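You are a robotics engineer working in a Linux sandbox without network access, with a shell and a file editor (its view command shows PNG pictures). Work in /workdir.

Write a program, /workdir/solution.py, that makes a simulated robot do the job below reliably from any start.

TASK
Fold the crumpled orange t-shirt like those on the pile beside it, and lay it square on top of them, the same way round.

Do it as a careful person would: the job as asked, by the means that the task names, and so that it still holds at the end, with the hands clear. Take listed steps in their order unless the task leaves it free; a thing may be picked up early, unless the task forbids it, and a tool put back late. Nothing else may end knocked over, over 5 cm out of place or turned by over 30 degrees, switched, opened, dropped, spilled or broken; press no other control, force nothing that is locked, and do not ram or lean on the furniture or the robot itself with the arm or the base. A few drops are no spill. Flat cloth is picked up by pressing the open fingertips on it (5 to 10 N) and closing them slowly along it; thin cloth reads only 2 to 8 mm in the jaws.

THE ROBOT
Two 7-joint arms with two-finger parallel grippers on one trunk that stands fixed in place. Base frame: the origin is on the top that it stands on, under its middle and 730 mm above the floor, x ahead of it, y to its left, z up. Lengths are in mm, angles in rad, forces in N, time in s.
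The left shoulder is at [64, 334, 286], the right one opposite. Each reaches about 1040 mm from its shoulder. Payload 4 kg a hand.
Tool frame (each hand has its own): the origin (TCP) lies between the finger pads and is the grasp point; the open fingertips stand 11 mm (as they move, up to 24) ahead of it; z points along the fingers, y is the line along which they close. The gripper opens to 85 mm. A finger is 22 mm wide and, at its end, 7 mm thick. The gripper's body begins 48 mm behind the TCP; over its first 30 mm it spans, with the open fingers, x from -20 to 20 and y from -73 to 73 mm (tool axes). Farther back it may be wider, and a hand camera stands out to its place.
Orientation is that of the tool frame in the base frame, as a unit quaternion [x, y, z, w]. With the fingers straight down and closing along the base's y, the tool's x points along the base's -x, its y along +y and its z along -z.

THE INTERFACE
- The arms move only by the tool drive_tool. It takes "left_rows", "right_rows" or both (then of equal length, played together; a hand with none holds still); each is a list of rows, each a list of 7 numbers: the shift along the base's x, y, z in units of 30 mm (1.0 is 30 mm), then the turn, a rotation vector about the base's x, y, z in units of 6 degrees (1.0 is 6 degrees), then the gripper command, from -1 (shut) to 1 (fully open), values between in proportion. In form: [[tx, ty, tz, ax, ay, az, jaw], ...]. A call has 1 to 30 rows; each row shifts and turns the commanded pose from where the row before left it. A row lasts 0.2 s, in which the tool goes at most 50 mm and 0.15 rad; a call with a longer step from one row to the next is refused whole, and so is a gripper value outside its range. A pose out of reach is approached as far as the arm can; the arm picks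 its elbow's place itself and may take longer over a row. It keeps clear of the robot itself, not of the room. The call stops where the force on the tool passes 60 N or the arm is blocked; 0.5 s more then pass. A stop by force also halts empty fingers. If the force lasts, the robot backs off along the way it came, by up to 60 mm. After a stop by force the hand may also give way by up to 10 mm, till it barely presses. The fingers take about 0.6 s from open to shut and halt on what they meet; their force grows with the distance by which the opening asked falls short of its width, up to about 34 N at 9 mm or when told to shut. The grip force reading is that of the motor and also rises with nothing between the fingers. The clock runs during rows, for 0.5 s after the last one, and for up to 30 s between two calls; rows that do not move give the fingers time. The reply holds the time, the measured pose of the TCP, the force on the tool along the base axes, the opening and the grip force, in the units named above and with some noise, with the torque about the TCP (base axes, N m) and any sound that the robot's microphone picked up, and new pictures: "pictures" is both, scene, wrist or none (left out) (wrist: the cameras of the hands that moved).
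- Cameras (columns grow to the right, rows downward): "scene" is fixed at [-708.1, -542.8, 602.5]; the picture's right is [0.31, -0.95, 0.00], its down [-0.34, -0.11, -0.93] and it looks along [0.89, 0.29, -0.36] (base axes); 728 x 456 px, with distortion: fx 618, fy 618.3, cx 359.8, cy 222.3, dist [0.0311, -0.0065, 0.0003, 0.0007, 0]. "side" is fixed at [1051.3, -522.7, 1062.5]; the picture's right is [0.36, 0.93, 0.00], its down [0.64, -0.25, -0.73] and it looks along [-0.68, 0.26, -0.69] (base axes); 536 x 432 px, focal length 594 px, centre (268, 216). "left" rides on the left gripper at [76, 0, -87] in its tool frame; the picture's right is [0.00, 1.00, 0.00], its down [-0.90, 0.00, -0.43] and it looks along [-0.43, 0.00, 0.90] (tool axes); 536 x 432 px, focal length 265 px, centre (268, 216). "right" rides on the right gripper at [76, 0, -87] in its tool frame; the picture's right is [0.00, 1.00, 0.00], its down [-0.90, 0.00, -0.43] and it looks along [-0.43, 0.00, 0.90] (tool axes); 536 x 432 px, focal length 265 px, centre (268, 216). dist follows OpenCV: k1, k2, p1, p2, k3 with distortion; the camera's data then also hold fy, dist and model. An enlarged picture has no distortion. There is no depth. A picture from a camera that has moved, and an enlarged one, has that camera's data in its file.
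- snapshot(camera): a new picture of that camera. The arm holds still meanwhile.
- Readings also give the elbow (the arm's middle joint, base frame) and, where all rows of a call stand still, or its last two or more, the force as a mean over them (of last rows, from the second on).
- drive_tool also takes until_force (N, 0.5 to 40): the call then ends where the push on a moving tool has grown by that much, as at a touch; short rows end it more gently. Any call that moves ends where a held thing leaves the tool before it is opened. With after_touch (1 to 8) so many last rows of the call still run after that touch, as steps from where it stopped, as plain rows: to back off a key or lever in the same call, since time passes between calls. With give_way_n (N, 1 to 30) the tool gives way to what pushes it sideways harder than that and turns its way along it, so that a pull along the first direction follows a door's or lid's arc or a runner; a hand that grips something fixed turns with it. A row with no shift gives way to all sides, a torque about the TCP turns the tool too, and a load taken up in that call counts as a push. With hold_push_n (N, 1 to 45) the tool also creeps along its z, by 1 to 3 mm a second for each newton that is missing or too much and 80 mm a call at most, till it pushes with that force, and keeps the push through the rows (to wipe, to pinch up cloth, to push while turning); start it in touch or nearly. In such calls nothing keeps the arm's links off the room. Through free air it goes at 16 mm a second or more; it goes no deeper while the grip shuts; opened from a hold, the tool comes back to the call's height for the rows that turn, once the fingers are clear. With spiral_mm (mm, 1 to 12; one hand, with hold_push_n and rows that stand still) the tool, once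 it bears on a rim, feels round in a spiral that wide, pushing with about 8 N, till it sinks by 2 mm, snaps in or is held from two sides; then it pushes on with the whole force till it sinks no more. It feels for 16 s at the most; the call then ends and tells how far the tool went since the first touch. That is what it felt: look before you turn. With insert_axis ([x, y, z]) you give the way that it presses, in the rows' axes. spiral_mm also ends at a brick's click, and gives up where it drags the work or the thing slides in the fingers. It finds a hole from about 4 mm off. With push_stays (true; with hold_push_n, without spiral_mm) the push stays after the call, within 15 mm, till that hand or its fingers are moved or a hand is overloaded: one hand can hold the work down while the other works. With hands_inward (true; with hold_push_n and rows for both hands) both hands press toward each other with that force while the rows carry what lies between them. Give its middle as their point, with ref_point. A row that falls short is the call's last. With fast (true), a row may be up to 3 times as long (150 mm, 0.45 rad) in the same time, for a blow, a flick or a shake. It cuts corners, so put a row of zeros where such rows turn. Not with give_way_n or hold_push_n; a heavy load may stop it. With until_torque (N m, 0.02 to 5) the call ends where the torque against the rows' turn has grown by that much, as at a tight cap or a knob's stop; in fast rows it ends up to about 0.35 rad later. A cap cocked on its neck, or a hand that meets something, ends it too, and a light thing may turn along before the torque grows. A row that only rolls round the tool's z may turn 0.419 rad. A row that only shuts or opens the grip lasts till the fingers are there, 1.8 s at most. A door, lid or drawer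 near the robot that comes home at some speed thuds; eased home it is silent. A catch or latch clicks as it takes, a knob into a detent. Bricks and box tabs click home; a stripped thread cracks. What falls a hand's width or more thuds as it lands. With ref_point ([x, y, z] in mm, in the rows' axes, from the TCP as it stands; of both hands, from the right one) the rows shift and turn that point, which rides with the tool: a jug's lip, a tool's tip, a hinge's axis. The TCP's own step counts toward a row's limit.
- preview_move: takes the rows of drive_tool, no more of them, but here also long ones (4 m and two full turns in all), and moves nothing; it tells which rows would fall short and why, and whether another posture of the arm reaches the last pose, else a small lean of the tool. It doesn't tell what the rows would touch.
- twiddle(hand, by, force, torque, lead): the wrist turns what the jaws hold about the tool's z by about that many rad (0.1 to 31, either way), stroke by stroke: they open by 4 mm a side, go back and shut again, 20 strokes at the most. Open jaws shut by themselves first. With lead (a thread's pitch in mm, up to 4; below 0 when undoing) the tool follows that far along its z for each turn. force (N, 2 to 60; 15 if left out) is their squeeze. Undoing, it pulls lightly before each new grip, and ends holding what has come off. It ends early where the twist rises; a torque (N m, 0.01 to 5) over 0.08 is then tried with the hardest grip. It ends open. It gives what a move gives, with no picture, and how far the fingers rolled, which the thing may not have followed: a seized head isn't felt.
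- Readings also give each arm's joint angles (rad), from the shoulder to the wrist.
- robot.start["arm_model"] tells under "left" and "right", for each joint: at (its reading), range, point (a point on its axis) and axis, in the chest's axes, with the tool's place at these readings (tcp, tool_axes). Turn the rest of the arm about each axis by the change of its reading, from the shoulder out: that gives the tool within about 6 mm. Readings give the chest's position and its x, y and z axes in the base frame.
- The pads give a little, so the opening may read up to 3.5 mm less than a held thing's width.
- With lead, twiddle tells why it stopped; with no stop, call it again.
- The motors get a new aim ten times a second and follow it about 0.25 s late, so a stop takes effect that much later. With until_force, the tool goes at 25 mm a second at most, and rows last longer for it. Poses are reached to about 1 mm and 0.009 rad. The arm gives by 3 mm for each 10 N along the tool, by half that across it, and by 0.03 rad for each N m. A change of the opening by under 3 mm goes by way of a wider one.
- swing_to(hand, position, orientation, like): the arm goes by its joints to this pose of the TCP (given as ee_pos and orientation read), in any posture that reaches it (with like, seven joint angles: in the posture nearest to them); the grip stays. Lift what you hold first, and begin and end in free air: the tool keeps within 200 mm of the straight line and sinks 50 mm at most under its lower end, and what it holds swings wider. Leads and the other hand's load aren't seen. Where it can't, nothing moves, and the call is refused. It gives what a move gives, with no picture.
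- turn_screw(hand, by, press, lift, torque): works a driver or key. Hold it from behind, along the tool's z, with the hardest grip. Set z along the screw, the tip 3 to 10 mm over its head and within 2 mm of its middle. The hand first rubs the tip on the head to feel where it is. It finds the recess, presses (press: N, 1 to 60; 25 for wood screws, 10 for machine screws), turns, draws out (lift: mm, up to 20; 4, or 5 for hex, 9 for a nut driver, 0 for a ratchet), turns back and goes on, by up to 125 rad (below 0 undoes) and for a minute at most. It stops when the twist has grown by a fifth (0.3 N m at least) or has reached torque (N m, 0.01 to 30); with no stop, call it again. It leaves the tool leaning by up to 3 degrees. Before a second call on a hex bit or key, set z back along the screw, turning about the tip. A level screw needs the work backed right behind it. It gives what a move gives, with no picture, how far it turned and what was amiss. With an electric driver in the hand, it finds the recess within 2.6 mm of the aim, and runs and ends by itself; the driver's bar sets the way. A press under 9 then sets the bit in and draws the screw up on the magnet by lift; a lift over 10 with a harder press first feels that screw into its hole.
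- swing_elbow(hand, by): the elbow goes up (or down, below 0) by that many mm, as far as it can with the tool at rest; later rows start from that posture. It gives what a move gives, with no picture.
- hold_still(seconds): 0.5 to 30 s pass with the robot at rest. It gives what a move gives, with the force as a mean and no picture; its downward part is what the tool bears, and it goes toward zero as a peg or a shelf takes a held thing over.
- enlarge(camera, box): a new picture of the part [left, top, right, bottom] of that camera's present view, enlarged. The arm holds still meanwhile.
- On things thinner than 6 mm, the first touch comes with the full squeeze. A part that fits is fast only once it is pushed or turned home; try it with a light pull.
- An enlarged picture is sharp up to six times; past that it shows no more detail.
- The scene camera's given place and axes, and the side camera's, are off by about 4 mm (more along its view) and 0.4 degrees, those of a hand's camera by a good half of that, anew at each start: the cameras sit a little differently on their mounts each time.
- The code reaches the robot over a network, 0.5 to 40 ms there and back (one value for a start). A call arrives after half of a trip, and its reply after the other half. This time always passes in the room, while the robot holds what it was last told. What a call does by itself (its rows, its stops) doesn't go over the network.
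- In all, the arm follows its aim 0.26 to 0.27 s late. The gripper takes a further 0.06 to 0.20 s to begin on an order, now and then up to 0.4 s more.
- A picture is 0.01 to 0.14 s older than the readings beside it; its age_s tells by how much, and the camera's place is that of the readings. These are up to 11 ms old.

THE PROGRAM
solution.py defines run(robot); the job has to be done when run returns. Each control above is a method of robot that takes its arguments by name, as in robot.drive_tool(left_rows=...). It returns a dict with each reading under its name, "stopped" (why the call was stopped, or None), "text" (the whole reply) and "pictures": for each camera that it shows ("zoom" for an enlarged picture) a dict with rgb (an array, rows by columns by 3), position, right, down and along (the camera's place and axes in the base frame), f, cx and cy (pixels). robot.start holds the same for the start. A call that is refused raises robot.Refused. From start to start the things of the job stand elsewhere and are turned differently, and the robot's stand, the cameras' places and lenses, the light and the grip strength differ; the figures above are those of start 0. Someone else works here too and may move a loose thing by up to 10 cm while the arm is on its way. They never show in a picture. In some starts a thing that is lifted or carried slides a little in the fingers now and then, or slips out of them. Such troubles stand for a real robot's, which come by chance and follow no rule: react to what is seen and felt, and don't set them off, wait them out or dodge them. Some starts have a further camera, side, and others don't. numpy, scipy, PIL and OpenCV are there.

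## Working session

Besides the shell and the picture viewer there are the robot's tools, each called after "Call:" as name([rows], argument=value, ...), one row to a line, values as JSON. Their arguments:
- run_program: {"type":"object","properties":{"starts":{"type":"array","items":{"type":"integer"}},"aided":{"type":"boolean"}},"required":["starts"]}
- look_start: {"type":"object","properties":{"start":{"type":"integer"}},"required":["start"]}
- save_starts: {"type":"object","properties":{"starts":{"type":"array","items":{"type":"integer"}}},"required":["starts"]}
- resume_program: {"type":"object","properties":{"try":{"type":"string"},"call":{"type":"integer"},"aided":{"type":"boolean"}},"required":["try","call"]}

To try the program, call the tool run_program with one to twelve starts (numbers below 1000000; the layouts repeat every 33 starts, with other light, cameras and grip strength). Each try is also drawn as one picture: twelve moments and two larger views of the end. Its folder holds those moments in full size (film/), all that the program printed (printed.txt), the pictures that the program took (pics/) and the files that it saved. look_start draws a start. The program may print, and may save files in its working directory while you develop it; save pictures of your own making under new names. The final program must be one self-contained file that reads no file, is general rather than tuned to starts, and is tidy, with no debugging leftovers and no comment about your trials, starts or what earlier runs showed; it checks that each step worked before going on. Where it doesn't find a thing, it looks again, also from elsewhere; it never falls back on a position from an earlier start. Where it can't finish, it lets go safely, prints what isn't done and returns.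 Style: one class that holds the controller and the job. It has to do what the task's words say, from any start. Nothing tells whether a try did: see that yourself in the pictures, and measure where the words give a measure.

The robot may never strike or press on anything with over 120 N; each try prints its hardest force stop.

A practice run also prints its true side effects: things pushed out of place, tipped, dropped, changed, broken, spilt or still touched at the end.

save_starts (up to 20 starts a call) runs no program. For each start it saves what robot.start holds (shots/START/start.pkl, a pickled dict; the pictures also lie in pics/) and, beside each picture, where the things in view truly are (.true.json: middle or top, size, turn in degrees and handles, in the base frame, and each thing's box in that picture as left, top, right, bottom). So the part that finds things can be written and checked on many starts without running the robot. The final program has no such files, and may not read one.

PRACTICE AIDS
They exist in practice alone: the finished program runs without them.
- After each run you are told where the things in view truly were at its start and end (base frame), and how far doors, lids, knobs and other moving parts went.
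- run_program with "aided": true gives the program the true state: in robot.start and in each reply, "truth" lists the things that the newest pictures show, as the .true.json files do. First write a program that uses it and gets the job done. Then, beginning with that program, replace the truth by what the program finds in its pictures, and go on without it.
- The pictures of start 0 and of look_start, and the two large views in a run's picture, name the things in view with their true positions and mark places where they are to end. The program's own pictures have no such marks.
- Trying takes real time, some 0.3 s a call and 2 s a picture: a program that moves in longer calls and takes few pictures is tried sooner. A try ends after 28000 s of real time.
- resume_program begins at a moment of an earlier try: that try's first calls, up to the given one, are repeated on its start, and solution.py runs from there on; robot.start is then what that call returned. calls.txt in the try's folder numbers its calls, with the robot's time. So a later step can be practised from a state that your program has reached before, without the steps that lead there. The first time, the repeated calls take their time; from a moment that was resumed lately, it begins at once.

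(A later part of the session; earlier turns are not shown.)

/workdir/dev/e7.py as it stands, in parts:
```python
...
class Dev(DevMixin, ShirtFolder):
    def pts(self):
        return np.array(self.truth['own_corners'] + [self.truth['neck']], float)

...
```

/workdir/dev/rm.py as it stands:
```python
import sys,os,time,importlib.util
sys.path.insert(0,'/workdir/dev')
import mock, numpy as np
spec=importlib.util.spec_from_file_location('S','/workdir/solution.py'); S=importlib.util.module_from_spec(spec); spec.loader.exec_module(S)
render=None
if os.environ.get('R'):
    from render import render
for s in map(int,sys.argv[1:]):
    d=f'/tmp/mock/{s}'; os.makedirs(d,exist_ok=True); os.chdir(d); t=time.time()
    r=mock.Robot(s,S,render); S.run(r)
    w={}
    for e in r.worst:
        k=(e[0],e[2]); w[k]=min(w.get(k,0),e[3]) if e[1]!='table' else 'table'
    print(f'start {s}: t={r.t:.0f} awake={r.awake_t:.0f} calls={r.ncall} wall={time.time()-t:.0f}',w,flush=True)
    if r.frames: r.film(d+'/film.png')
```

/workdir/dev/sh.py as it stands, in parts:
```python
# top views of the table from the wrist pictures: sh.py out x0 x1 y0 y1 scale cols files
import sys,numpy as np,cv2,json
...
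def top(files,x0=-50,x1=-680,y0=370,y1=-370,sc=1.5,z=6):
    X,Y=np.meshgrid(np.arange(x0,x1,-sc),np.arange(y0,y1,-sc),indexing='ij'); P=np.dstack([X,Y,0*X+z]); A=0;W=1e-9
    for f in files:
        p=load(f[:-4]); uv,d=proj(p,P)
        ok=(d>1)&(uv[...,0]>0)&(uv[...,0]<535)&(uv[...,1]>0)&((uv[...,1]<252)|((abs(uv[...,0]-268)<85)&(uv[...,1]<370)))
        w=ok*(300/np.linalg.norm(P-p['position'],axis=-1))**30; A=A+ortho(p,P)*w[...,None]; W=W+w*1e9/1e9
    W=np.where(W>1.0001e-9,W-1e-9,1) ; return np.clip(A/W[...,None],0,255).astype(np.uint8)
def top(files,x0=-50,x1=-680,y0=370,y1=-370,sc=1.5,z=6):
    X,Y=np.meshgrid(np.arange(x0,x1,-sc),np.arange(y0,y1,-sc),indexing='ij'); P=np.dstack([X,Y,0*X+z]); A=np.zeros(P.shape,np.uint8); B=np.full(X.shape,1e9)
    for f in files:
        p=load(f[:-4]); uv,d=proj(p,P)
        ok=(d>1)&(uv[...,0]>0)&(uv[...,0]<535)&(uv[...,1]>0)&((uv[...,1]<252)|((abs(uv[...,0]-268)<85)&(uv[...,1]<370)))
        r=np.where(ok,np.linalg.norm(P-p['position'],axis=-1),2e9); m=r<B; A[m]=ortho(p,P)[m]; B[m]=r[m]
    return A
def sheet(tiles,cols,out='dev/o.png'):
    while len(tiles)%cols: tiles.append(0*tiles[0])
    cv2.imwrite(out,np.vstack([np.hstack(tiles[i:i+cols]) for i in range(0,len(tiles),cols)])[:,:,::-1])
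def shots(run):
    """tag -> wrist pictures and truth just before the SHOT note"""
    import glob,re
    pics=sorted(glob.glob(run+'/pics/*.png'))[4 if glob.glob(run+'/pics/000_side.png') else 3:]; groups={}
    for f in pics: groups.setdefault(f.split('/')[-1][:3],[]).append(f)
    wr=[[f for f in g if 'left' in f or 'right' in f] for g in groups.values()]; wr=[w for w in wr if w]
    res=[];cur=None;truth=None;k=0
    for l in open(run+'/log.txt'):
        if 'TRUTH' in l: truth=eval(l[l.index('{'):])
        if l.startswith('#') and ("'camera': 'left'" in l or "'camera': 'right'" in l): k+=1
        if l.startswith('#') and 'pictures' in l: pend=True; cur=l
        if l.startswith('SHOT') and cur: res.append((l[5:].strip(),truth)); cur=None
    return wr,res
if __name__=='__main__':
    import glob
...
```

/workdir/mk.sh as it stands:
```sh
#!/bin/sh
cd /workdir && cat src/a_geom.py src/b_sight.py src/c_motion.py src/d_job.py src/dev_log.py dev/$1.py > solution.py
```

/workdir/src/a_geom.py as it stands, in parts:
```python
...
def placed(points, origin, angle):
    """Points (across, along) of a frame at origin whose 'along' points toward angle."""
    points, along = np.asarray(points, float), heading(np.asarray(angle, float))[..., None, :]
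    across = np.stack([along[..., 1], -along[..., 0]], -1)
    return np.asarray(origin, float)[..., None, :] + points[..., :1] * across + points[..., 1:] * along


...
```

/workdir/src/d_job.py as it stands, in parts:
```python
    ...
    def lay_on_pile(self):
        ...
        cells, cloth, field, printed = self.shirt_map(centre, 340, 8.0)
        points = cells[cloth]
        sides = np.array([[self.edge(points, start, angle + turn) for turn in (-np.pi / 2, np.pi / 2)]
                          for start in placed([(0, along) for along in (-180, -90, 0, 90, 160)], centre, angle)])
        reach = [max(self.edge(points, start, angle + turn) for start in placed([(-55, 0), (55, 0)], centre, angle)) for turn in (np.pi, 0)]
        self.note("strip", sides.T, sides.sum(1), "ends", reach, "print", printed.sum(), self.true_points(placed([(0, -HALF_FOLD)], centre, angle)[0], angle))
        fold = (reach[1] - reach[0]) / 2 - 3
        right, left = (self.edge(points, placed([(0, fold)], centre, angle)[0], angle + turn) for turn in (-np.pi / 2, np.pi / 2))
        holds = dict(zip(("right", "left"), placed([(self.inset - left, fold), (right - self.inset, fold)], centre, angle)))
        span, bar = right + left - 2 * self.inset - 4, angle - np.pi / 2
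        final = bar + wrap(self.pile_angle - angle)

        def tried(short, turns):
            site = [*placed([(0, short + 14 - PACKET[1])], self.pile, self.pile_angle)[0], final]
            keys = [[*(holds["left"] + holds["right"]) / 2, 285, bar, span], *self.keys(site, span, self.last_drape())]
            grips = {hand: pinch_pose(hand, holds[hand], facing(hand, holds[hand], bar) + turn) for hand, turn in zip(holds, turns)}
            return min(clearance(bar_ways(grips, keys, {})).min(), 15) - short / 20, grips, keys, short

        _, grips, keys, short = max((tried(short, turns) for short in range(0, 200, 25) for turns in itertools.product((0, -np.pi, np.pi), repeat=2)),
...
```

```bash
cd /workdir && python3 - <<'E'
p='src/d_job.py'; s=open(p).read()
s=s.replace("""        holds = dict(zip(("right", "left"), placed([(self.inset - left, fold), (right - self.inset, fold)], centre, angle)))
        span, bar = right + left - 2 * self.inset - 4, angle - np.pi / 2
""","""        inset = min(self.inset, (right + left - 150) / 2)
        holds = dict(zip(("right", "left"), placed([(inset - left, fold), (right - inset, fold)], centre, angle)))
        span, bar = right + left - 2 * inset - 4, angle - np.pi / 2
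""")
open(p,'w').write(s)
E
./mk.sh e7; R=1 python3 dev/rm.py 8
```

```text
variant 2
start 8: t=74 awake=50 calls=20 wall=8 {(1, 23): -15, (2, 23): -14, (18, 42): -3}
```

Call:
run_program(starts=[4,5,8,9,10,12,14,16,20,28,31,32], aided=true)

```text
start 4: the program ran to its end; ended at 104 s after 31 calls; force stops 0; side effects: none; picture: runs/011_start4/film.png
truly, at the start (base frame, mm): orange junior crew t-shirt middle [345.0, -110.0, 26.0], its own corners (two of the hem, then the upper outer ends) [[324.0, -54.0, 6.0], [370.0, -82.0, 2.0], [311.0, -118.0, 1.0], [491.0, -114.0, 7.0]], the middle of its top edge [382.0, -151.0, 2.0], 20% lying open; folded orange t-shirt middle [403.0, 247.0, 52.0], turned 90.0 degrees; folded orange t-shirt middle [403.0, 246.0, 31.0], turned 91.0 degrees; folded orange t-shirt middle [400.0, 254.0, 10.0], turned 89.0 degrees
truly, at the end (base frame, mm): orange junior crew t-shirt middle [390.0, 242.0, 72.0], its own corners (two of the hem, then the upper outer ends) [[277.0, 139.0, 62.0], [314.0, 345.0, 64.0], [287.0, 310.0, 64.0], [326.0, 256.0, 68.0]], the middle of its top edge [278.0, 205.0, 63.0], 32% lying open; folded orange t-shirt middle [403.0, 247.0, 52.0], turned 90.0 degrees; folded orange t-shirt middle [403.0, 246.0, 31.0], turned 91.0 degrees; folded orange t-shirt middle [400.0, 254.0, 10.0], turned 89.0 degrees
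variant 0

start 5: the program ran to its end; ended at 84 s after 25 calls; force stops 0; side effects: none; picture: runs/011_start5/film.png
truly, at the start (base frame, mm): orange junior crew t-shirt middle [359.0, -127.0, 26.0], its own corners (two of the hem, then the upper outer ends) [[360.0, -68.0, 6.0], [392.0, -110.0, 2.0], [324.0, -123.0, 1.0], [493.0, -184.0, 7.0]], the middle of its top edge [378.0, -179.0, 2.0], 20% lying open; folded orange t-shirt middle [403.0, 247.0, 52.0], turned 90.0 degrees; folded orange t-shirt middle [403.0, 246.0, 31.0], turned 91.0 degrees; folded orange t-shirt middle [400.0, 254.0, 10.0], turned 89.0 degrees
truly, at the end (base frame, mm): orange junior crew t-shirt middle [412.0, -111.0, 8.0], its own corners (two of the hem, then the upper outer ends) [[378.0, -351.0, 2.0], [442.0, -368.0, 2.0], [390.0, 18.0, 9.0], [462.0, 13.0, 5.0]], the middle of its top edge [446.0, 99.0, 2.0], 48% lying open; folded orange t-shirt middle [403.0, 247.0, 52.0], turned 90.0 degrees; folded orange t-shirt middle [403.0, 246.0, 31.0], turned 91.0 degrees; folded orange t-shirt middle [400.0, 254.0, 10.0], turned 89.0 degrees
variant 1
ENDED Mishap('stopped in row 7 (left hand): the arm was blocked (arm near the other arm); the commanded pose is now the measured one')

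start 8: the program ran to its end; ended at 22 s after 7 calls; force stops 0; side effects: none; picture: runs/011_start8/film.png
truly, at the start (base frame, mm): orange junior crew t-shirt middle [365.0, -78.0, 26.0], its own corners (two of the hem, then the upper outer ends) [[367.0, -19.0, 6.0], [398.0, -62.0, 2.0], [330.0, -73.0, 1.0], [498.0, -137.0, 7.0]], the middle of its top edge [383.0, -130.0, 2.0], 20% lying open; folded orange t-shirt middle [403.0, 247.0, 52.0], turned 90.0 degrees; folded orange t-shirt middle [403.0, 246.0, 31.0], turned 91.0 degrees; folded orange t-shirt middle [400.0, 254.0, 10.0], turned 89.0 degrees
truly, at the end (base frame, mm): orange junior crew t-shirt middle [365.0, -78.0, 26.0], its own corners (two of the hem, then the upper outer ends) [[367.0, -19.0, 6.0], [398.0, -62.0, 2.0], [330.0, -73.0, 1.0], [498.0, -137.0, 7.0]], the middle of its top edge [383.0, -130.0, 2.0], 20% lying open
variant 2
ENDED Mishap('the pile is not to be seen')

start 9: the program ran to its end; ended at 102 s after 31 calls; force stops 0; side effects: none; picture: runs/011_start9/film.png
truly, at the start (base frame, mm): orange junior crew t-shirt middle [369.0, -88.0, 26.0], its own corners (two of the hem, then the upper outer ends) [[328.0, -45.0, 6.0], [381.0, -53.0, 2.0], [341.0, -109.0, 1.0], [505.0, -36.0, 7.0]], the middle of its top edge [419.0, -112.0, 2.0], 20% lying open; folded orange t-shirt middle [403.0, 247.0, 52.0], turned 90.0 degrees; folded orange t-shirt middle [403.0, 246.0, 31.0], turned 91.0 degrees; folded orange t-shirt middle [400.0, 254.0, 10.0], turned 89.0 degrees
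truly, at the end (base frame, mm): orange junior crew t-shirt middle [447.0, 234.0, 72.0], its own corners (two of the hem, then the upper outer ends) [[320.0, 196.0, 66.0], [353.0, 374.0, 67.0], [408.0, 206.0, 76.0], [367.0, 271.0, 67.0]], the middle of its top edge [336.0, 229.0, 73.0], 27% lying open; folded orange t-shirt middle [409.0, 246.0, 52.0], turned 91.0 degrees; folded orange t-shirt middle [408.0, 245.0, 31.0], turned 92.0 degrees; folded orange t-shirt middle [405.0, 252.0, 10.0], turned 89.0 degrees
variant 3

start 10: the program ran to its end; ended at 99 s after 32 calls; force stops 0; side effects: none; picture: runs/011_start10/film.png
truly, at the start (base frame, mm): orange junior crew t-shirt middle [412.0, -115.0, 26.0], its own corners (two of the hem, then the upper outer ends) [[396.0, -58.0, 6.0], [439.0, -89.0, 2.0], [378.0, -121.0, 1.0], [558.0, -131.0, 7.0]], the middle of its top edge [446.0, -159.0, 2.0], 20% lying open; folded orange t-shirt middle [403.0, 247.0, 52.0], turned 90.0 degrees; folded orange t-shirt middle [403.0, 246.0, 31.0], turned 91.0 degrees; folded orange t-shirt middle [400.0, 254.0, 10.0], turned 89.0 degrees
truly, at the end (base frame, mm): orange junior crew t-shirt middle [401.0, 236.0, 76.0], its own corners (two of the hem, then the upper outer ends) [[305.0, 183.0, 65.0], [338.0, 316.0, 72.0], [350.0, 207.0, 81.0], [323.0, 237.0, 67.0]], the middle of its top edge [274.0, 268.0, 56.0], 30% lying open; folded orange t-shirt middle [403.0, 247.0, 52.0], turned 90.0 degrees; folded orange t-shirt middle [403.0, 246.0, 31.0], turned 91.0 degrees; folded orange t-shirt middle [400.0, 254.0, 10.0], turned 89.0 degrees
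variant 4

start 12: the program ran to its end; ended at 102 s after 29 calls; force stops 0; side effects: none; picture: runs/011_start12/film.png
truly, at the start (base frame, mm): orange junior crew t-shirt middle [330.0, -20.0, 26.0], its own corners (two of the hem, then the upper outer ends) [[305.0, 34.0, 6.0], [353.0, 10.0, 2.0], [297.0, -31.0, 1.0], [476.0, -14.0, 7.0]], the middle of its top edge [370.0, -59.0, 2.0], 20% lying open; folded orange t-shirt middle [403.0, 247.0, 52.0], turned 90.0 degrees; folded orange t-shirt middle [403.0, 246.0, 31.0], turned 91.0 degrees; folded orange t-shirt middle [400.0, 254.0, 10.0], turned 89.0 degrees
truly, at the end (base frame, mm): orange junior crew t-shirt middle [469.0, 212.0, 66.0], its own corners (two of the hem, then the upper outer ends) [[408.0, 155.0, 25.0], [377.0, 214.0, 76.0], [465.0, 155.0, 74.0], [416.0, 174.0, 70.0]], the middle of its top edge [353.0, 165.0, 64.0], 24% lying open; folded orange t-shirt middle [417.0, 270.0, 52.0], turned 92.0 degrees; folded orange t-shirt middle [416.0, 267.0, 31.0], turned 93.0 degrees; folded orange t-shirt middle [413.0, 275.0, 10.0], turned 90.0 degrees
variant 5

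start 14: the program ran to its end; ended at 110 s after 30 calls; force stops 0; side effects: none; picture: runs/011_start14/film.png
truly, at the start (base frame, mm): orange junior crew t-shirt middle [377.0, -93.0, 26.0], its own corners (two of the hem, then the upper outer ends) [[365.0, -35.0, 6.0], [406.0, -69.0, 2.0], [343.0, -97.0, 1.0], [521.0, -119.0, 7.0]], the middle of its top edge [407.0, -140.0, 2.0], 21% lying open; folded orange t-shirt middle [403.0, 247.0, 52.0], turned 90.0 degrees; folded orange t-shirt middle [403.0, 246.0, 31.0], turned 91.0 degrees; folded orange t-shirt middle [400.0, 254.0, 10.0], turned 89.0 degrees
truly, at the end (base frame, mm): orange junior crew t-shirt middle [398.0, 250.0, 70.0], its own corners (two of the hem, then the upper outer ends) [[289.0, 155.0, 67.0], [325.0, 352.0, 59.0], [322.0, 345.0, 69.0], [302.0, 202.0, 73.0]], the middle of its top edge [275.0, 237.0, 74.0], 34% lying open; folded orange t-shirt middle [403.0, 248.0, 52.0], turned 90.0 degrees; folded orange t-shirt middle [403.0, 246.0, 31.0], turned 91.0 degrees; folded orange t-shirt middle [400.0, 254.0, 10.0], turned 89.0 degrees
variant 6

start 16: the program ran to its end; ended at 82 s after 23 calls; force stops 0; side effects: none; picture: runs/011_start16/film.png
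truly, at the start (base frame, mm): orange junior crew t-shirt middle [392.0, -112.0, 26.0], its own corners (two of the hem, then the upper outer ends) [[384.0, -53.0, 6.0], [423.0, -90.0, 2.0], [357.0, -112.0, 1.0], [533.0, -149.0, 7.0]], the middle of its top edge [418.0, -160.0, 2.0], 20% lying open; folded orange t-shirt middle [403.0, 247.0, 52.0], turned 90.0 degrees; folded orange t-shirt middle [403.0, 246.0, 31.0], turned 91.0 degrees; folded orange t-shirt middle [400.0, 254.0, 10.0], turned 89.0 degrees
truly, at the end (base frame, mm): orange junior crew t-shirt middle [371.0, -127.0, 7.0], its own corners (two of the hem, then the upper outer ends) [[308.0, -374.0, 2.0], [406.0, -386.0, 11.0], [310.0, 6.0, 9.0], [424.0, -4.0, 1.0]], the middle of its top edge [409.0, 84.0, 2.0], 52% lying open; folded orange t-shirt middle [403.0, 247.0, 52.0], turned 90.0 degrees; folded orange t-shirt middle [403.0, 246.0, 31.0], turned 91.0 degrees; folded orange t-shirt middle [400.0, 254.0, 10.0], turned 89.0 degrees
variant 7
ENDED Mishap('stopped in row 6 (left hand): the arm was blocked (arm near the other arm); the commanded pose is now the measured one')

start 20: the program ran to its end; ended at 88 s after 24 calls; force stops 0; side effects: none; picture: runs/011_start20/film.png
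truly, at the start (base frame, mm): orange junior crew t-shirt middle [334.0, -85.0, 26.0], its own corners (two of the hem, then the upper outer ends) [[309.0, -31.0, 6.0], [357.0, -55.0, 2.0], [301.0, -96.0, 1.0], [480.0, -77.0, 7.0]], the middle of its top edge [374.0, -123.0, 2.0], 20% lying open; folded orange t-shirt middle [403.0, 247.0, 52.0], turned 90.0 degrees; folded orange t-shirt middle [403.0, 246.0, 31.0], turned 91.0 degrees; folded orange t-shirt middle [400.0, 254.0, 10.0], turned 89.0 degrees
truly, at the end (base frame, mm): orange junior crew t-shirt middle [391.0, -117.0, 8.0], its own corners (two of the hem, then the upper outer ends) [[367.0, -360.0, 2.0], [437.0, -375.0, 2.0], [354.0, 10.0, 7.0], [438.0, 5.0, 1.0]], the middle of its top edge [405.0, 97.0, 2.0], 49% lying open; folded orange t-shirt middle [403.0, 247.0, 52.0], turned 90.0 degrees; folded orange t-shirt middle [403.0, 246.0, 31.0], turned 91.0 degrees; folded orange t-shirt middle [400.0, 254.0, 10.0], turned 89.0 degrees
variant 8
ENDED Mishap('stopped in row 6 (left hand): the arm was blocked (arm near the other arm); the commanded pose is now the measured one')

start 28: the program ran to its end; ended at 92 s after 26 calls; force stops 0; side effects: none; picture: runs/011_start28/film.png
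truly, at the start (base frame, mm): orange junior crew t-shirt middle [318.0, -93.0, 26.0], its own corners (two of the hem, then the upper outer ends) [[304.0, -35.0, 6.0], [346.0, -68.0, 2.0], [284.0, -97.0, 1.0], [463.0, -113.0, 7.0]], the middle of its top edge [350.0, -138.0, 2.0], 20% lying open; folded orange t-shirt middle [403.0, 247.0, 52.0], turned 90.0 degrees; folded orange t-shirt middle [403.0, 246.0, 31.0], turned 91.0 degrees; folded orange t-shirt middle [400.0, 254.0, 10.0], turned 89.0 degrees
truly, at the end (base frame, mm): orange junior crew t-shirt middle [396.0, -114.0, 9.0], its own corners (two of the hem, then the upper outer ends) [[372.0, -355.0, 2.0], [448.0, -377.0, 2.0], [353.0, 8.0, 8.0], [428.0, 10.0, 1.0]], the middle of its top edge [409.0, 100.0, 2.0], 49% lying open; folded orange t-shirt middle [403.0, 247.0, 52.0], turned 90.0 degrees; folded orange t-shirt middle [403.0, 246.0, 31.0], turned 91.0 degrees; folded orange t-shirt middle [400.0, 254.0, 10.0], turned 89.0 degrees
variant 9
ENDED Mishap('stopped in row 6 (left hand): the arm was blocked (arm near the other arm); the commanded pose is now the measured one')

start 31: the program ran to its end; ended at 22 s after 7 calls; force stops 0; side effects: none; picture: runs/011_start31/film.png
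truly, at the start (base frame, mm): orange junior crew t-shirt middle [399.0, -123.0, 26.0], its own corners (two of the hem, then the upper outer ends) [[366.0, -74.0, 6.0], [417.0, -90.0, 2.0], [368.0, -139.0, 1.0], [542.0, -94.0, 7.0]], the middle of its top edge [444.0, -155.0, 2.0], 20% lying open; folded orange t-shirt middle [403.0, 247.0, 52.0], turned 90.0 degrees; folded orange t-shirt middle [403.0, 246.0, 31.0], turned 91.0 degrees; folded orange t-shirt middle [400.0, 254.0, 10.0], turned 89.0 degrees
truly, at the end (base frame, mm): orange junior crew t-shirt middle [399.0, -123.0, 26.0], its own corners (two of the hem, then the upper outer ends) [[366.0, -74.0, 6.0], [417.0, -90.0, 2.0], [368.0, -139.0, 1.0], [542.0, -94.0, 7.0]], the middle of its top edge [444.0, -155.0, 2.0], 20% lying open
variant 10
ENDED Mishap('the pile is not to be seen')

start 32: the program ran to its end; ended at 117 s after 31 calls; force stops 0; side effects: none; picture: runs/011_start32/film.png
truly, at the start (base frame, mm): orange junior crew t-shirt middle [365.0, -112.0, 26.0], its own corners (two of the hem, then the upper outer ends) [[334.0, -61.0, 6.0], [384.0, -80.0, 2.0], [333.0, -126.0, 1.0], [509.0, -90.0, 7.0]], the middle of its top edge [408.0, -146.0, 2.0], 21% lying open; folded orange t-shirt middle [403.0, 247.0, 52.0], turned 90.0 degrees; folded orange t-shirt middle [403.0, 246.0, 31.0], turned 91.0 degrees; folded orange t-shirt middle [400.0, 254.0, 10.0], turned 89.0 degrees
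truly, at the end (base frame, mm): orange junior crew t-shirt middle [398.0, 239.0, 71.0], its own corners (two of the hem, then the upper outer ends) [[272.0, 147.0, 62.0], [289.0, 358.0, 66.0], [362.0, 237.0, 68.0], [300.0, 197.0, 70.0]], the middle of its top edge [286.0, 259.0, 70.0], 32% lying open; folded orange t-shirt middle [403.0, 247.0, 52.0], turned 90.0 degrees; folded orange t-shirt middle [403.0, 246.0, 31.0], turned 91.0 degrees; folded orange t-shirt middle [400.0, 254.0, 10.0], turned 89.0 degrees
variant 11
```

```bash
cd /workdir && cat > dev/st.py <<'E'
# st.py RUNGLOB tags cols scale [x0 x1 y0 y1]: top views of the wrist pictures taken before each SHOT tag
import sys,glob,re; sys.path.insert(0,'dev')
import numpy as np,cv2
from sh import top,sheet
def stages(run):
    groups={}
    for f in sorted(glob.glob(run+'/pics/*.png')):
        if '/000_' not in f and ('left' in f or 'right' in f): groups.setdefault(f.split('/')[-1][:3],[]).append(f)
    wr=list(groups.values()); k=-1; res={}; new=False; truth=None
    for l in open(run+'/log.txt'):
        if 'TRUTH {' in l: truth=eval(l[l.index('{'):])
        if l.startswith('#') and ("'camera': 'left'" in l or "'camera': 'right'" in l or 'pictures' in l): k+=1; new=True
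        if l.startswith('SHOT') and new and k<len(wr):
            tag=l[5:].rsplit(' ',1)[0]
            while tag in res: tag+="'"
            res[tag]=(wr[k],truth); new=False
    return res
def natural(g): return sorted(glob.glob(g),key=lambda r:(r[:8],int(re.findall(r'\d+',r)[1])))
if __name__=='__main__':
    tiles=[]
    runs=[r for g in sys.argv[1].split(',') for r in natural(g)]
    x0,x1,y0,y1=map(float,sys.argv[5:9]) if len(sys.argv)>5 else (620,40,200,-440)
    sc=float(sys.argv[4])
    for run in runs:
        S=stages(run)
        for tag in sys.argv[2].split(','):
            if tag not in S: continue
            f,tr=S[tag]
            a=top(f,x0=x0,x1=x1,y0=y0,y1=y1,sc=sc,z=70 if tag.startswith(('end','laid')) else 6)
            if tr:
                for n,p in zip('abcdn',tr['own_corners']+[tr['neck']]):
                    q=(int((y0-p[1])/sc),int((x0-p[0])/sc)); cv2.circle(a,q,2,(0,255,255),-1); cv2.putText(a,n,(q[0]+3,q[1]-3),0,.45,(0,255,255),1)
            cv2.putText(a,run[9:]+' '+tag,(4,16),0,.55,(0,255,0),1); tiles.append(a)
    sheet(tiles,int(sys.argv[3]))
E
python3 dev/st.py 'runs/011_*' 'diagonal down' 4 1.4 && cp dev/o.png dev/o1.png && python3 dev/st.py 'runs/011_*' 'strip' 4 1.2 600 220 200 -440; grep -h "^tail\|^chest\|^short\|^top" runs/011_*/log.txt | cut -c1-220
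```

```text
top left
tail [304.21 -71.  ] [-12.8   24.14] corner [[307.55 -73.28]] -0.9789333697987073 0.9273142301374013
chest [ 412.63 -396.39] 1.871283573139639 0.7029637061117682 print 607 hand [93.6  30.09] abcdn [[131.0, 282.0], [119.0, 36.0], [263.0, 358.0], [-260.0, 360.0], [3.0, 472.0]]
short 0 -3.0999674985189785 span 146.0
top right
tail [386.95 -42.17] [4.7 2.2] corner [[385.57 -38.55]] -0.7656717512623565 0.9268165230751038
chest [597.94  28.32] -2.5594937956367225 0.8398970914771781 print 469 hand [92.45 16.24] abcdn [[132.0, 269.0], [123.0, 28.0], [264.0, 353.0], [-255.0, 355.0], [2.0, 466.0]]
short 0 -12.912903576202353 span 146.0
top right
tail [359.37 -66.13] [34.52 21.08] corner [[359.59 -64.41]] -0.5293098059165113 0.9268589102559619
chest [618.5   34.91] -2.5034674560958288 0.8559259290341288 print 448 hand [97.54 36.63] abcdn [[124.0, 300.0], [130.0, 50.0], [256.0, 362.0], [-267.0, 368.0], [-8.0, 472.0]]
short 0 -12.104294970778454 span 149.02929326714923
top left
tail [364.71 -29.  ] [59.96 18.04] corner [[367.44 -24.91]] -0.28025441446881905 0.8139565073781542
chest [ 427.01 -387.71] 1.8941599743851105 0.845885032787919 print 503 hand [76.71 22.9 ] abcdn [[123.0, 254.0], [103.0, 13.0], [265.0, 358.0], [-261.0, 358.0], [0.0, 469.0]]
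short 0 -4.040321377174536 span 146.0
top left
tail [332.82 -37.4 ] [-5.17 21.29] corner [[334.67 -41.52]] -0.8467766739916693 0.9223420288827684
chest [ 414.36 -390.62] 1.861580750692542 0.8404093277640641 print 409 hand [93.82 24.82] abcdn [[128.0, 272.0], [124.0, 35.0], [258.0, 358.0], [-261.0, 358.0], [-3.0, 469.0]]
short 0 -2.7516173294752093 span 146.0
top left
tail [375.14 -20.53] [57.34 14.52] corner [[377.9  -20.33]] -0.38698818453140227 0.9299111465613047
chest [ 424.17 -398.41] 1.8902778683923724 0.8038681352278219 print 403 hand [86.37 28.79] abcdn [[131.0, 275.0], [115.0, 35.0], [262.0, 356.0], [-248.0, 369.0], [-2.0, 468.0]]
short 0 -4.8837864626066505 span 146.0
top right
tail [388.45 -62.67] [ 4.53 14.95] corner [[385.57 -59.85]] -0.6483773852890553 0.9271042909887103
chest [611.39  41.51] -2.5587161718564686 0.8785009883344175 print 489 hand [79.69 31.71] abcdn [[129.0, 256.0], [106.0, 33.0], [264.0, 362.0], [-258.0, 367.0], [0.0, 470.0]]
short 0 -9.368752591839126 span 154.24316088348553
top left
tail [376.98   0.33] [75.94 26.24] corner [[376.56   0.83]] -0.2098873942679247 0.8612323337131075
chest [ 420.92 -400.85] 1.8831609824656503 0.8216736814007164 print 512 hand [87.43 35.77] abcdn [[124.0, 260.0], [130.0, 48.0], [262.0, 359.0], [-256.0, 374.0], [-4.0, 469.0]]
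short 0 0.8253583260266737 span 156.40647391330342
top left
tail [357.14 -38.03] [30.87 16.88] corner [[359.82 -40.1 ]] -0.6103327183023994 0.9288522005081176
chest [ 411.79 -385.61] 1.8579361502037646 0.8286140018724836 print 493 hand [95.92 23.46] abcdn [[125.0, 275.0], [126.0, 33.0], [258.0, 355.0], [-262.0, 349.0], [-4.0, 467.0]]
short 0 -5.798043430759108 span 146.0
top left
tail [372.82 -14.9 ] [38.46  7.06] corner [[374.6  -16.53]] -0.5520954765620387 0.929401738776101
chest [ 408.86 -393.42] 1.8493887424141757 0.790211898216512 print 460 hand [99.58 27.14] abcdn [[135.0, 286.0], [128.0, 32.0], [260.0, 352.0], [-257.0, 349.0], [-0.0, 468.0]]
short 0 -3.1905118545647753 span 146.0
```

View /workdir/dev/o1.png

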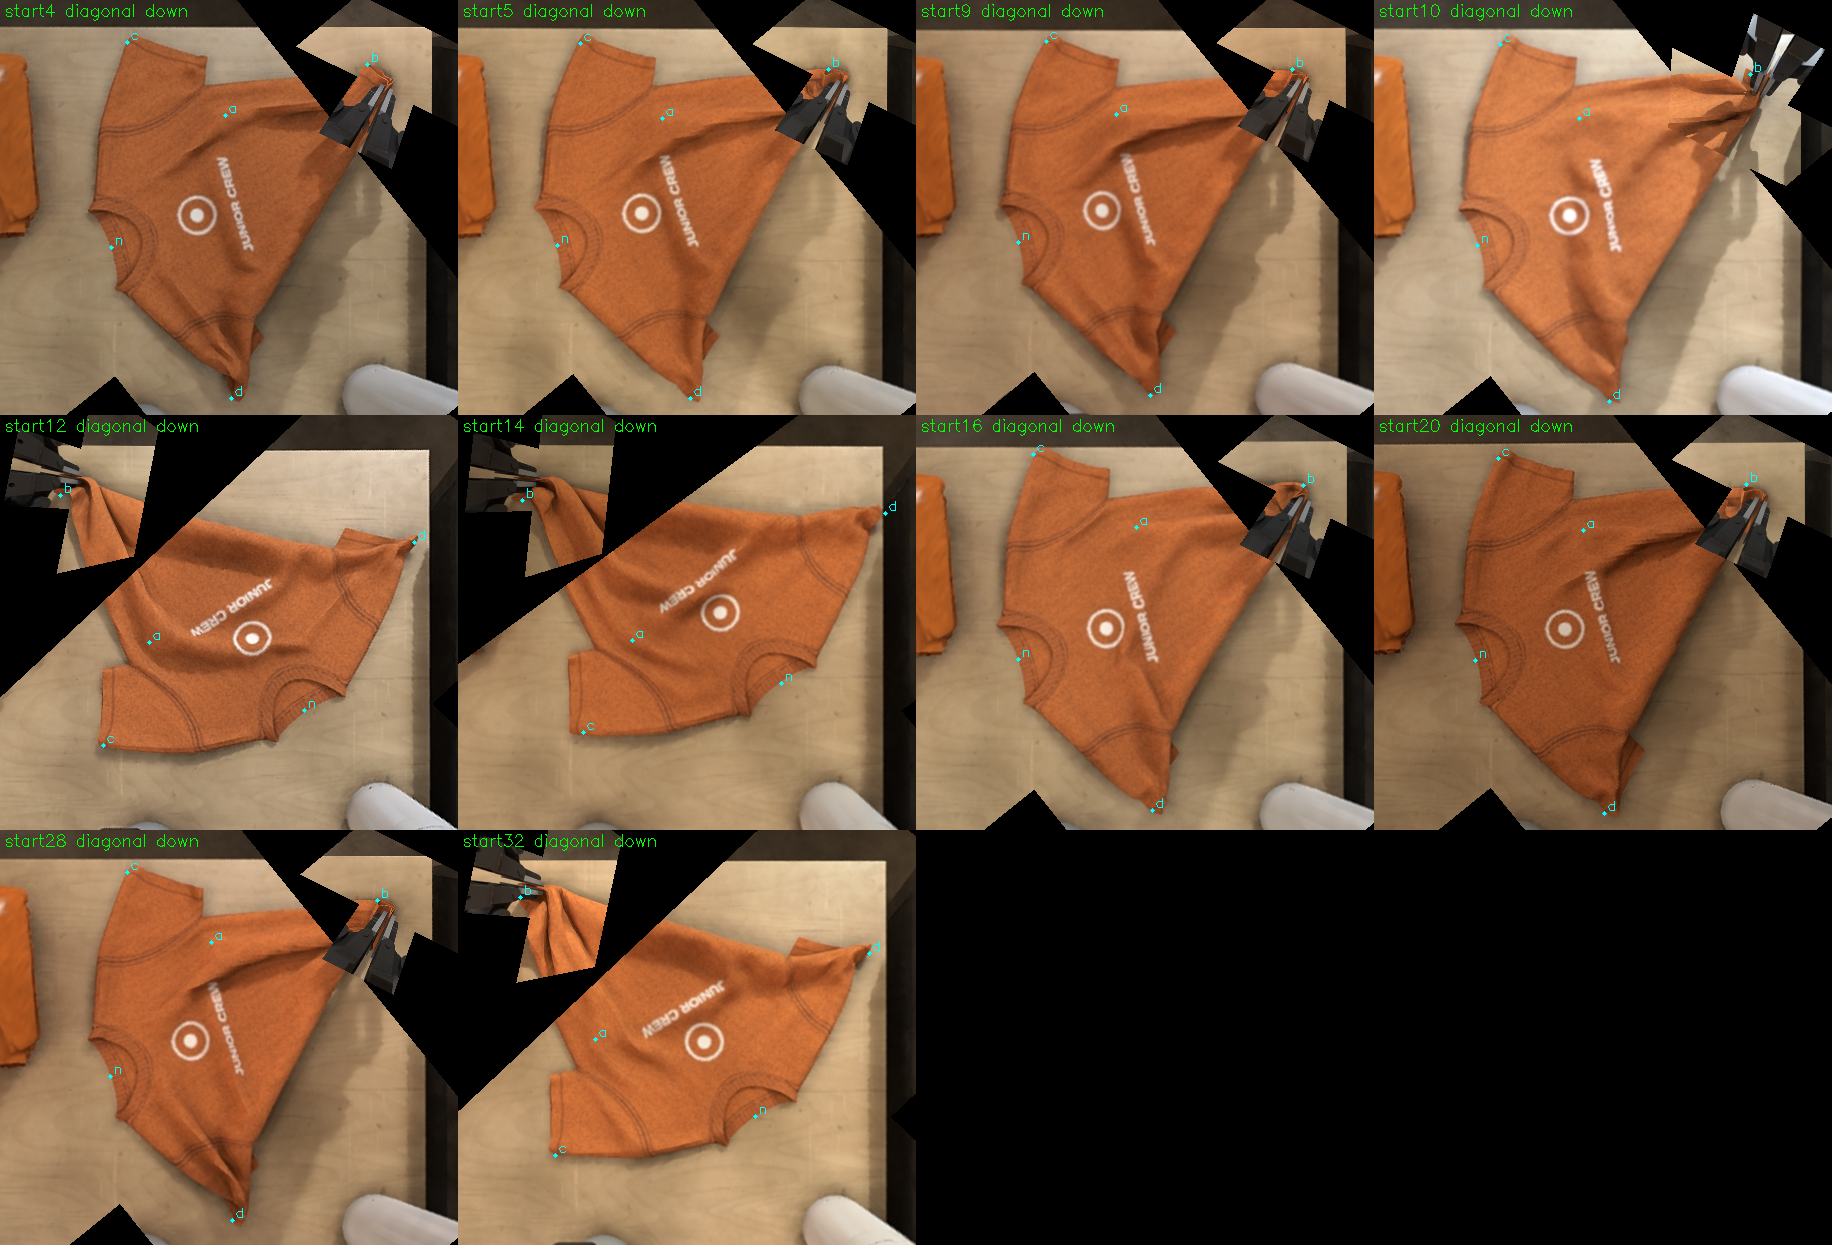

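View /workdir/dev/o.png

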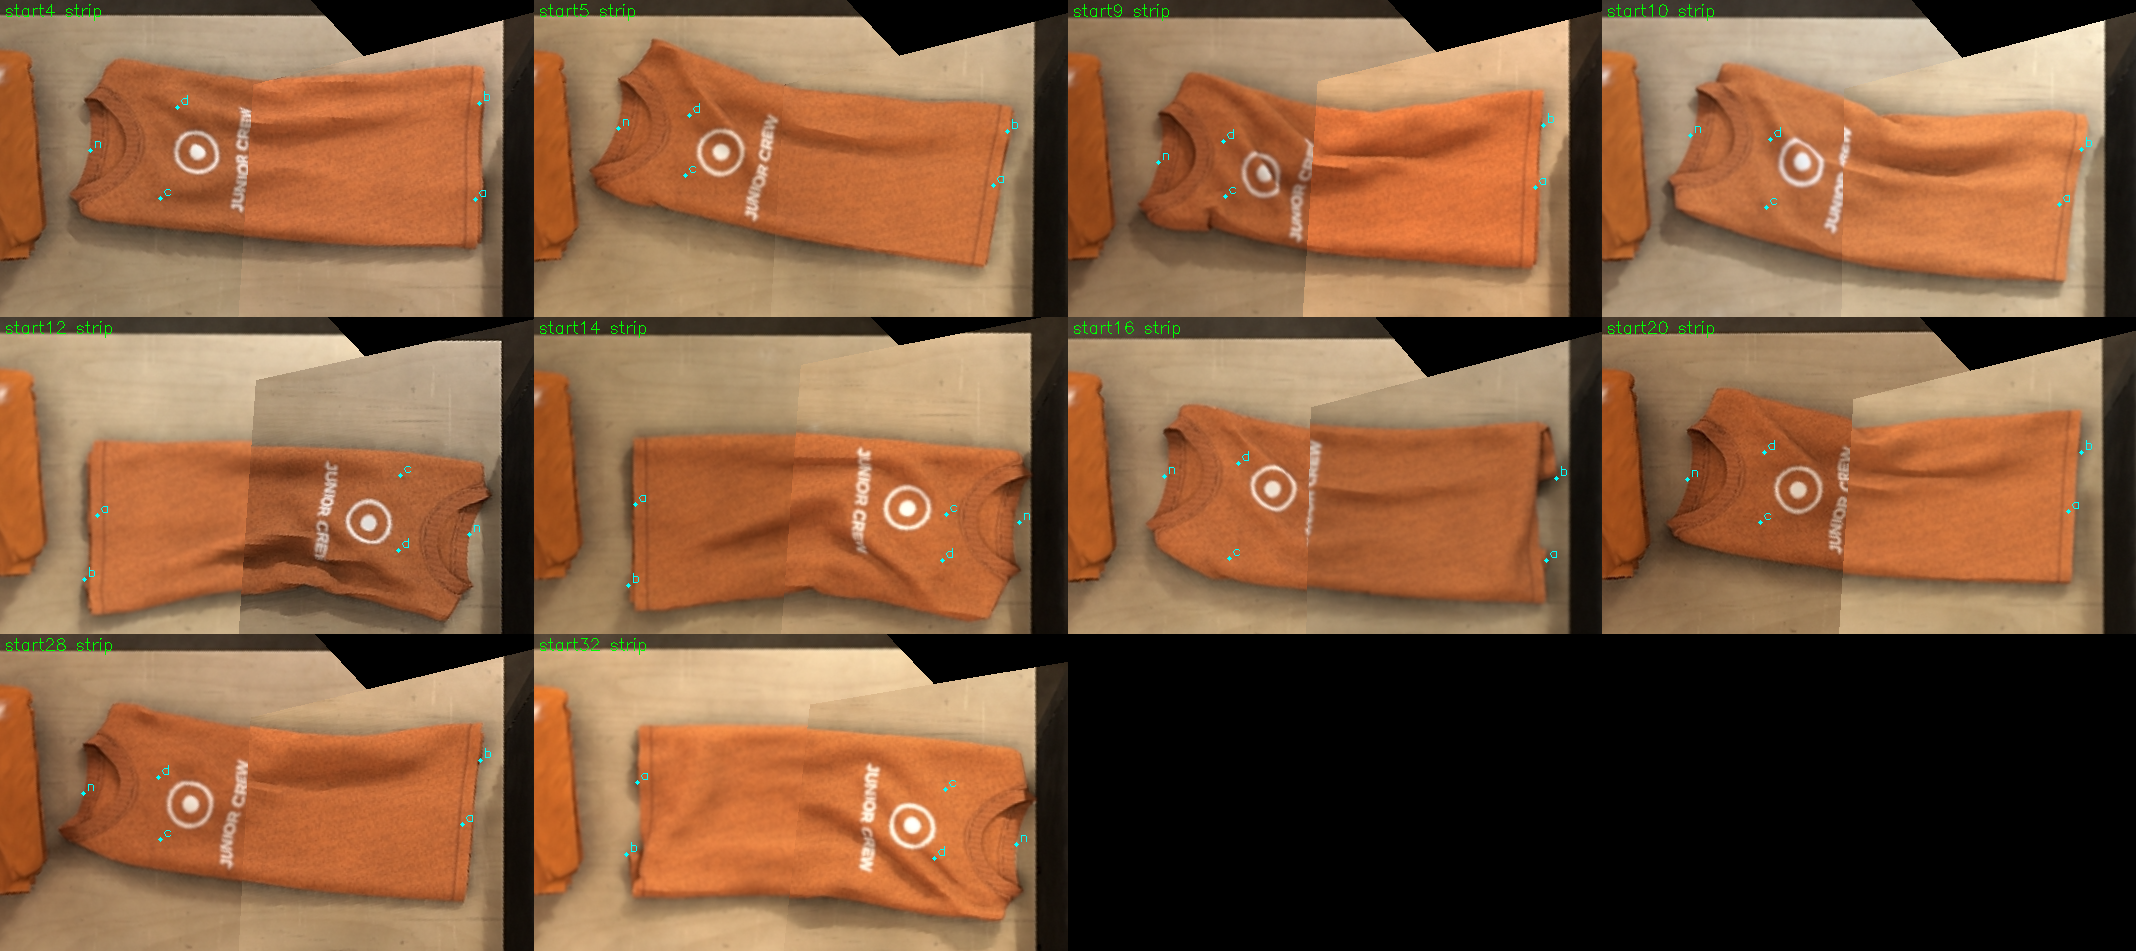

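```bash
cd /workdir && python3 dev/st.py 'runs/011_*' 'end' 3 0.8 620 200 460 30; cp dev/o.png dev/o1.png; ls runs/011_start14/pics runs/011_start14; grep -h "^strip\|^ \[\|^END" runs/011_*/log.txt | cut -c1-250
```

```text
runs/011_start14:
calls.txt
film
film.png
log.txt
pics
printed.txt
solution.py

runs/011_start14/pics:
000_left.json
000_left.png
000_right.json
000_right.png
000_scene.json
000_scene.png
000_side.json
000_side.png
005_left.json
005_left.png
005_right.json
005_right.png
006_left.json
006_left.png
006_right.json
006_right.png
007_left.json
007_left.png
007_right.json
007_right.png
009_left.json
009_left.png
009_right.json
009_right.png
010_left.json
010_left.png
010_right.json
010_right.png
015_scene.json
015_scene.png
016_side.json
016_side.png
017_left.json
017_left.png
017_right.json
017_right.png
022_left.json
022_left.png
022_right.json
022_right.png
027_scene.json
027_scene.png
028_side.json
028_side.png
029_left.json
029_left.png
029_right.json
029_right.png
033_left.json
033_left.png
033_right.json
033_right.png
035_scene.json
035_scene.png
036_side.json
036_side.png
037_left.json
037_left.png
037_right.json
037_right.png
038_scene.json
038_scene.png
039_side.json
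039_side.png
040_left.json
040_left.png
040_right.json
040_right.png
042_scene.json
042_scene.png
043_side.json
043_side.png
strip [[121.14 109.64 105.27 130.99 148.73]
 [ 74.98  77.04  74.8   61.37  48.79]] [196.12 186.69 180.07 192.36 197.53] ends [np.float64(229.54050914907614), np.float64(229.47354314979856)] print 938 abcdn [[15.0, 24.0], [83.0, 3.0], [-14.0, 375.0], [68.0, 376.0], [66.0, 472.0]]
END abcdn [[-61.0, 442.0], [74.0, 417.0], [-34.0, 398.0], [-6.0, 427.0], [22.0, 478.0]]
strip [[144.52 123.52 112.55 119.16 138.26]
 [ 50.61  51.58  52.55  51.    46.67]] [195.12 175.1  165.1  170.15 184.94] ends [np.float64(224.47407149147477), np.float64(213.08140198707247)] print 766 abcdn [[30.0, 17.0], [107.0, 2.0], [-22.0, 380.0], [68.0, 379.0], [48.0, 463.0]]
END abcdn [[-98.0, 365.0], [-37.0, 392.0], [-102.0, 308.0], [-80.0, 356.0], [-85.0, 419.0]]
strip [[150.78 137.86 127.52 139.74 152.65]
 [ 52.16  57.43  55.44  52.98  47.56]] [202.94 195.29 182.95 192.72 200.21] ends [np.float64(223.58467487522802), np.float64(231.96936452732655)] print 924 abcdn [[29.0, 17.0], [127.0, 11.0], [30.0, 390.0], [85.0, 386.0], [37.0, 478.0]]
END abcdn [[-88.0, 480.0], [107.0, 435.0], [100.0, 438.0], [-42.0, 465.0], [-6.0, 490.0]]
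strip [[137.48 114.24 108.43 111.88 120.82]
 [ 74.16  79.98  79.66  76.67  72.94]] [211.64 194.22 188.08 188.55 193.75] ends [np.float64(241.6090178345871), np.float64(221.4636703683434)] print 845 abcdn [[-21.0, -3.0], [77.0, -6.0], [-54.0, 376.0], [60.0, 376.0], [37.0, 463.0]]
strip [[121.14 109.64  93.16 101.43 118.45]
 [ 77.47  81.48  83.01  79.54  73.91]] [198.61 191.13 176.17 180.98 192.36] ends [np.float64(232.50943911844317), np.float64(255.198293444061)] print 855 abcdn [[8.0, 12.0], [79.0, 2.0], [-31.0, 380.0], [53.0, 381.0], [13.0, 471.0]]
strip [[128.62 104.66 105.63 113.36 121.12]
 [ 79.78  79.71  77.3   69.93  64.48]] [208.4  184.37 182.93 183.29 185.6 ] ends [np.float64(231.85314736518825), np.float64(232.50943911844317)] print 778 abcdn [[13.0, 18.0], [90.0, 1.0], [-32.0, 378.0], [42.0, 386.0], [17.0, 474.0]]
strip [[120.85 111.99 108.11 113.69 117.45]
 [ 80.24  86.61  89.77  88.84  86.84]] [201.09 198.6  197.89 202.52 204.29] ends [np.float64(234.72913704401017), np.float64(229.0880963187346)] print 891 abcdn [[-13.0, 4.0], [75.0, -3.0], [-30.0, 374.0], [53.0, 366.0], [30.0, 463.0]]
END abcdn [[-104.0, 467.0], [107.0, 465.0], [-8.0, 384.0], [-53.0, 443.0], [8.0, 461.0]]
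strip [[156.23 139.75 128.25 128.5  135.9 ]
 [ 56.98  60.81  60.93  58.87  57.  ]] [213.21 200.56 189.18 187.37 192.9 ] ends [np.float64(242.0077724203023), np.float64(229.54050914907614)] print 776 abcdn [[3.0, -2.0], [118.0, 1.0], [-23.0, 374.0], [87.0, 362.0], [29.0, 463.0]]
END abcdn [[-115.0, 467.0], [93.0, 443.0], [56.0, 467.0], [5.0, 425.0], [-49.0, 470.0]]
strip [[114.38 113.91 115.06 131.17 151.23]
 [ 76.93  70.79  63.42  49.26  38.82]] [191.31 184.7  178.48 180.43 190.04] ends [np.float64(229.35969471094302), np.float64(235.0028917726884)] print 784 abcdn [[19.0, 18.0], [84.0, 6.0], [4.0, 387.0], [76.0, 387.0], [54.0, 472.0]]
strip [[126.13 102.16  90.85 101.25 118.63]
 [ 79.96  81.48  80.88  73.83  64.66]] [206.09 183.65 171.72 175.08 183.29] ends [np.float64(227.34171937181958), np.float64(242.0077724203023)] print 668 abcdn [[16.0, 12.0], [92.0, 8.0], [-22.0, 382.0], [44.0, 389.0], [14.0, 465.0]]
END abcdn [[-54.0, 452.0], [126.0, 432.0], [-38.0, 365.0], [24.0, 410.0], [-20.0, 438.0]]
```

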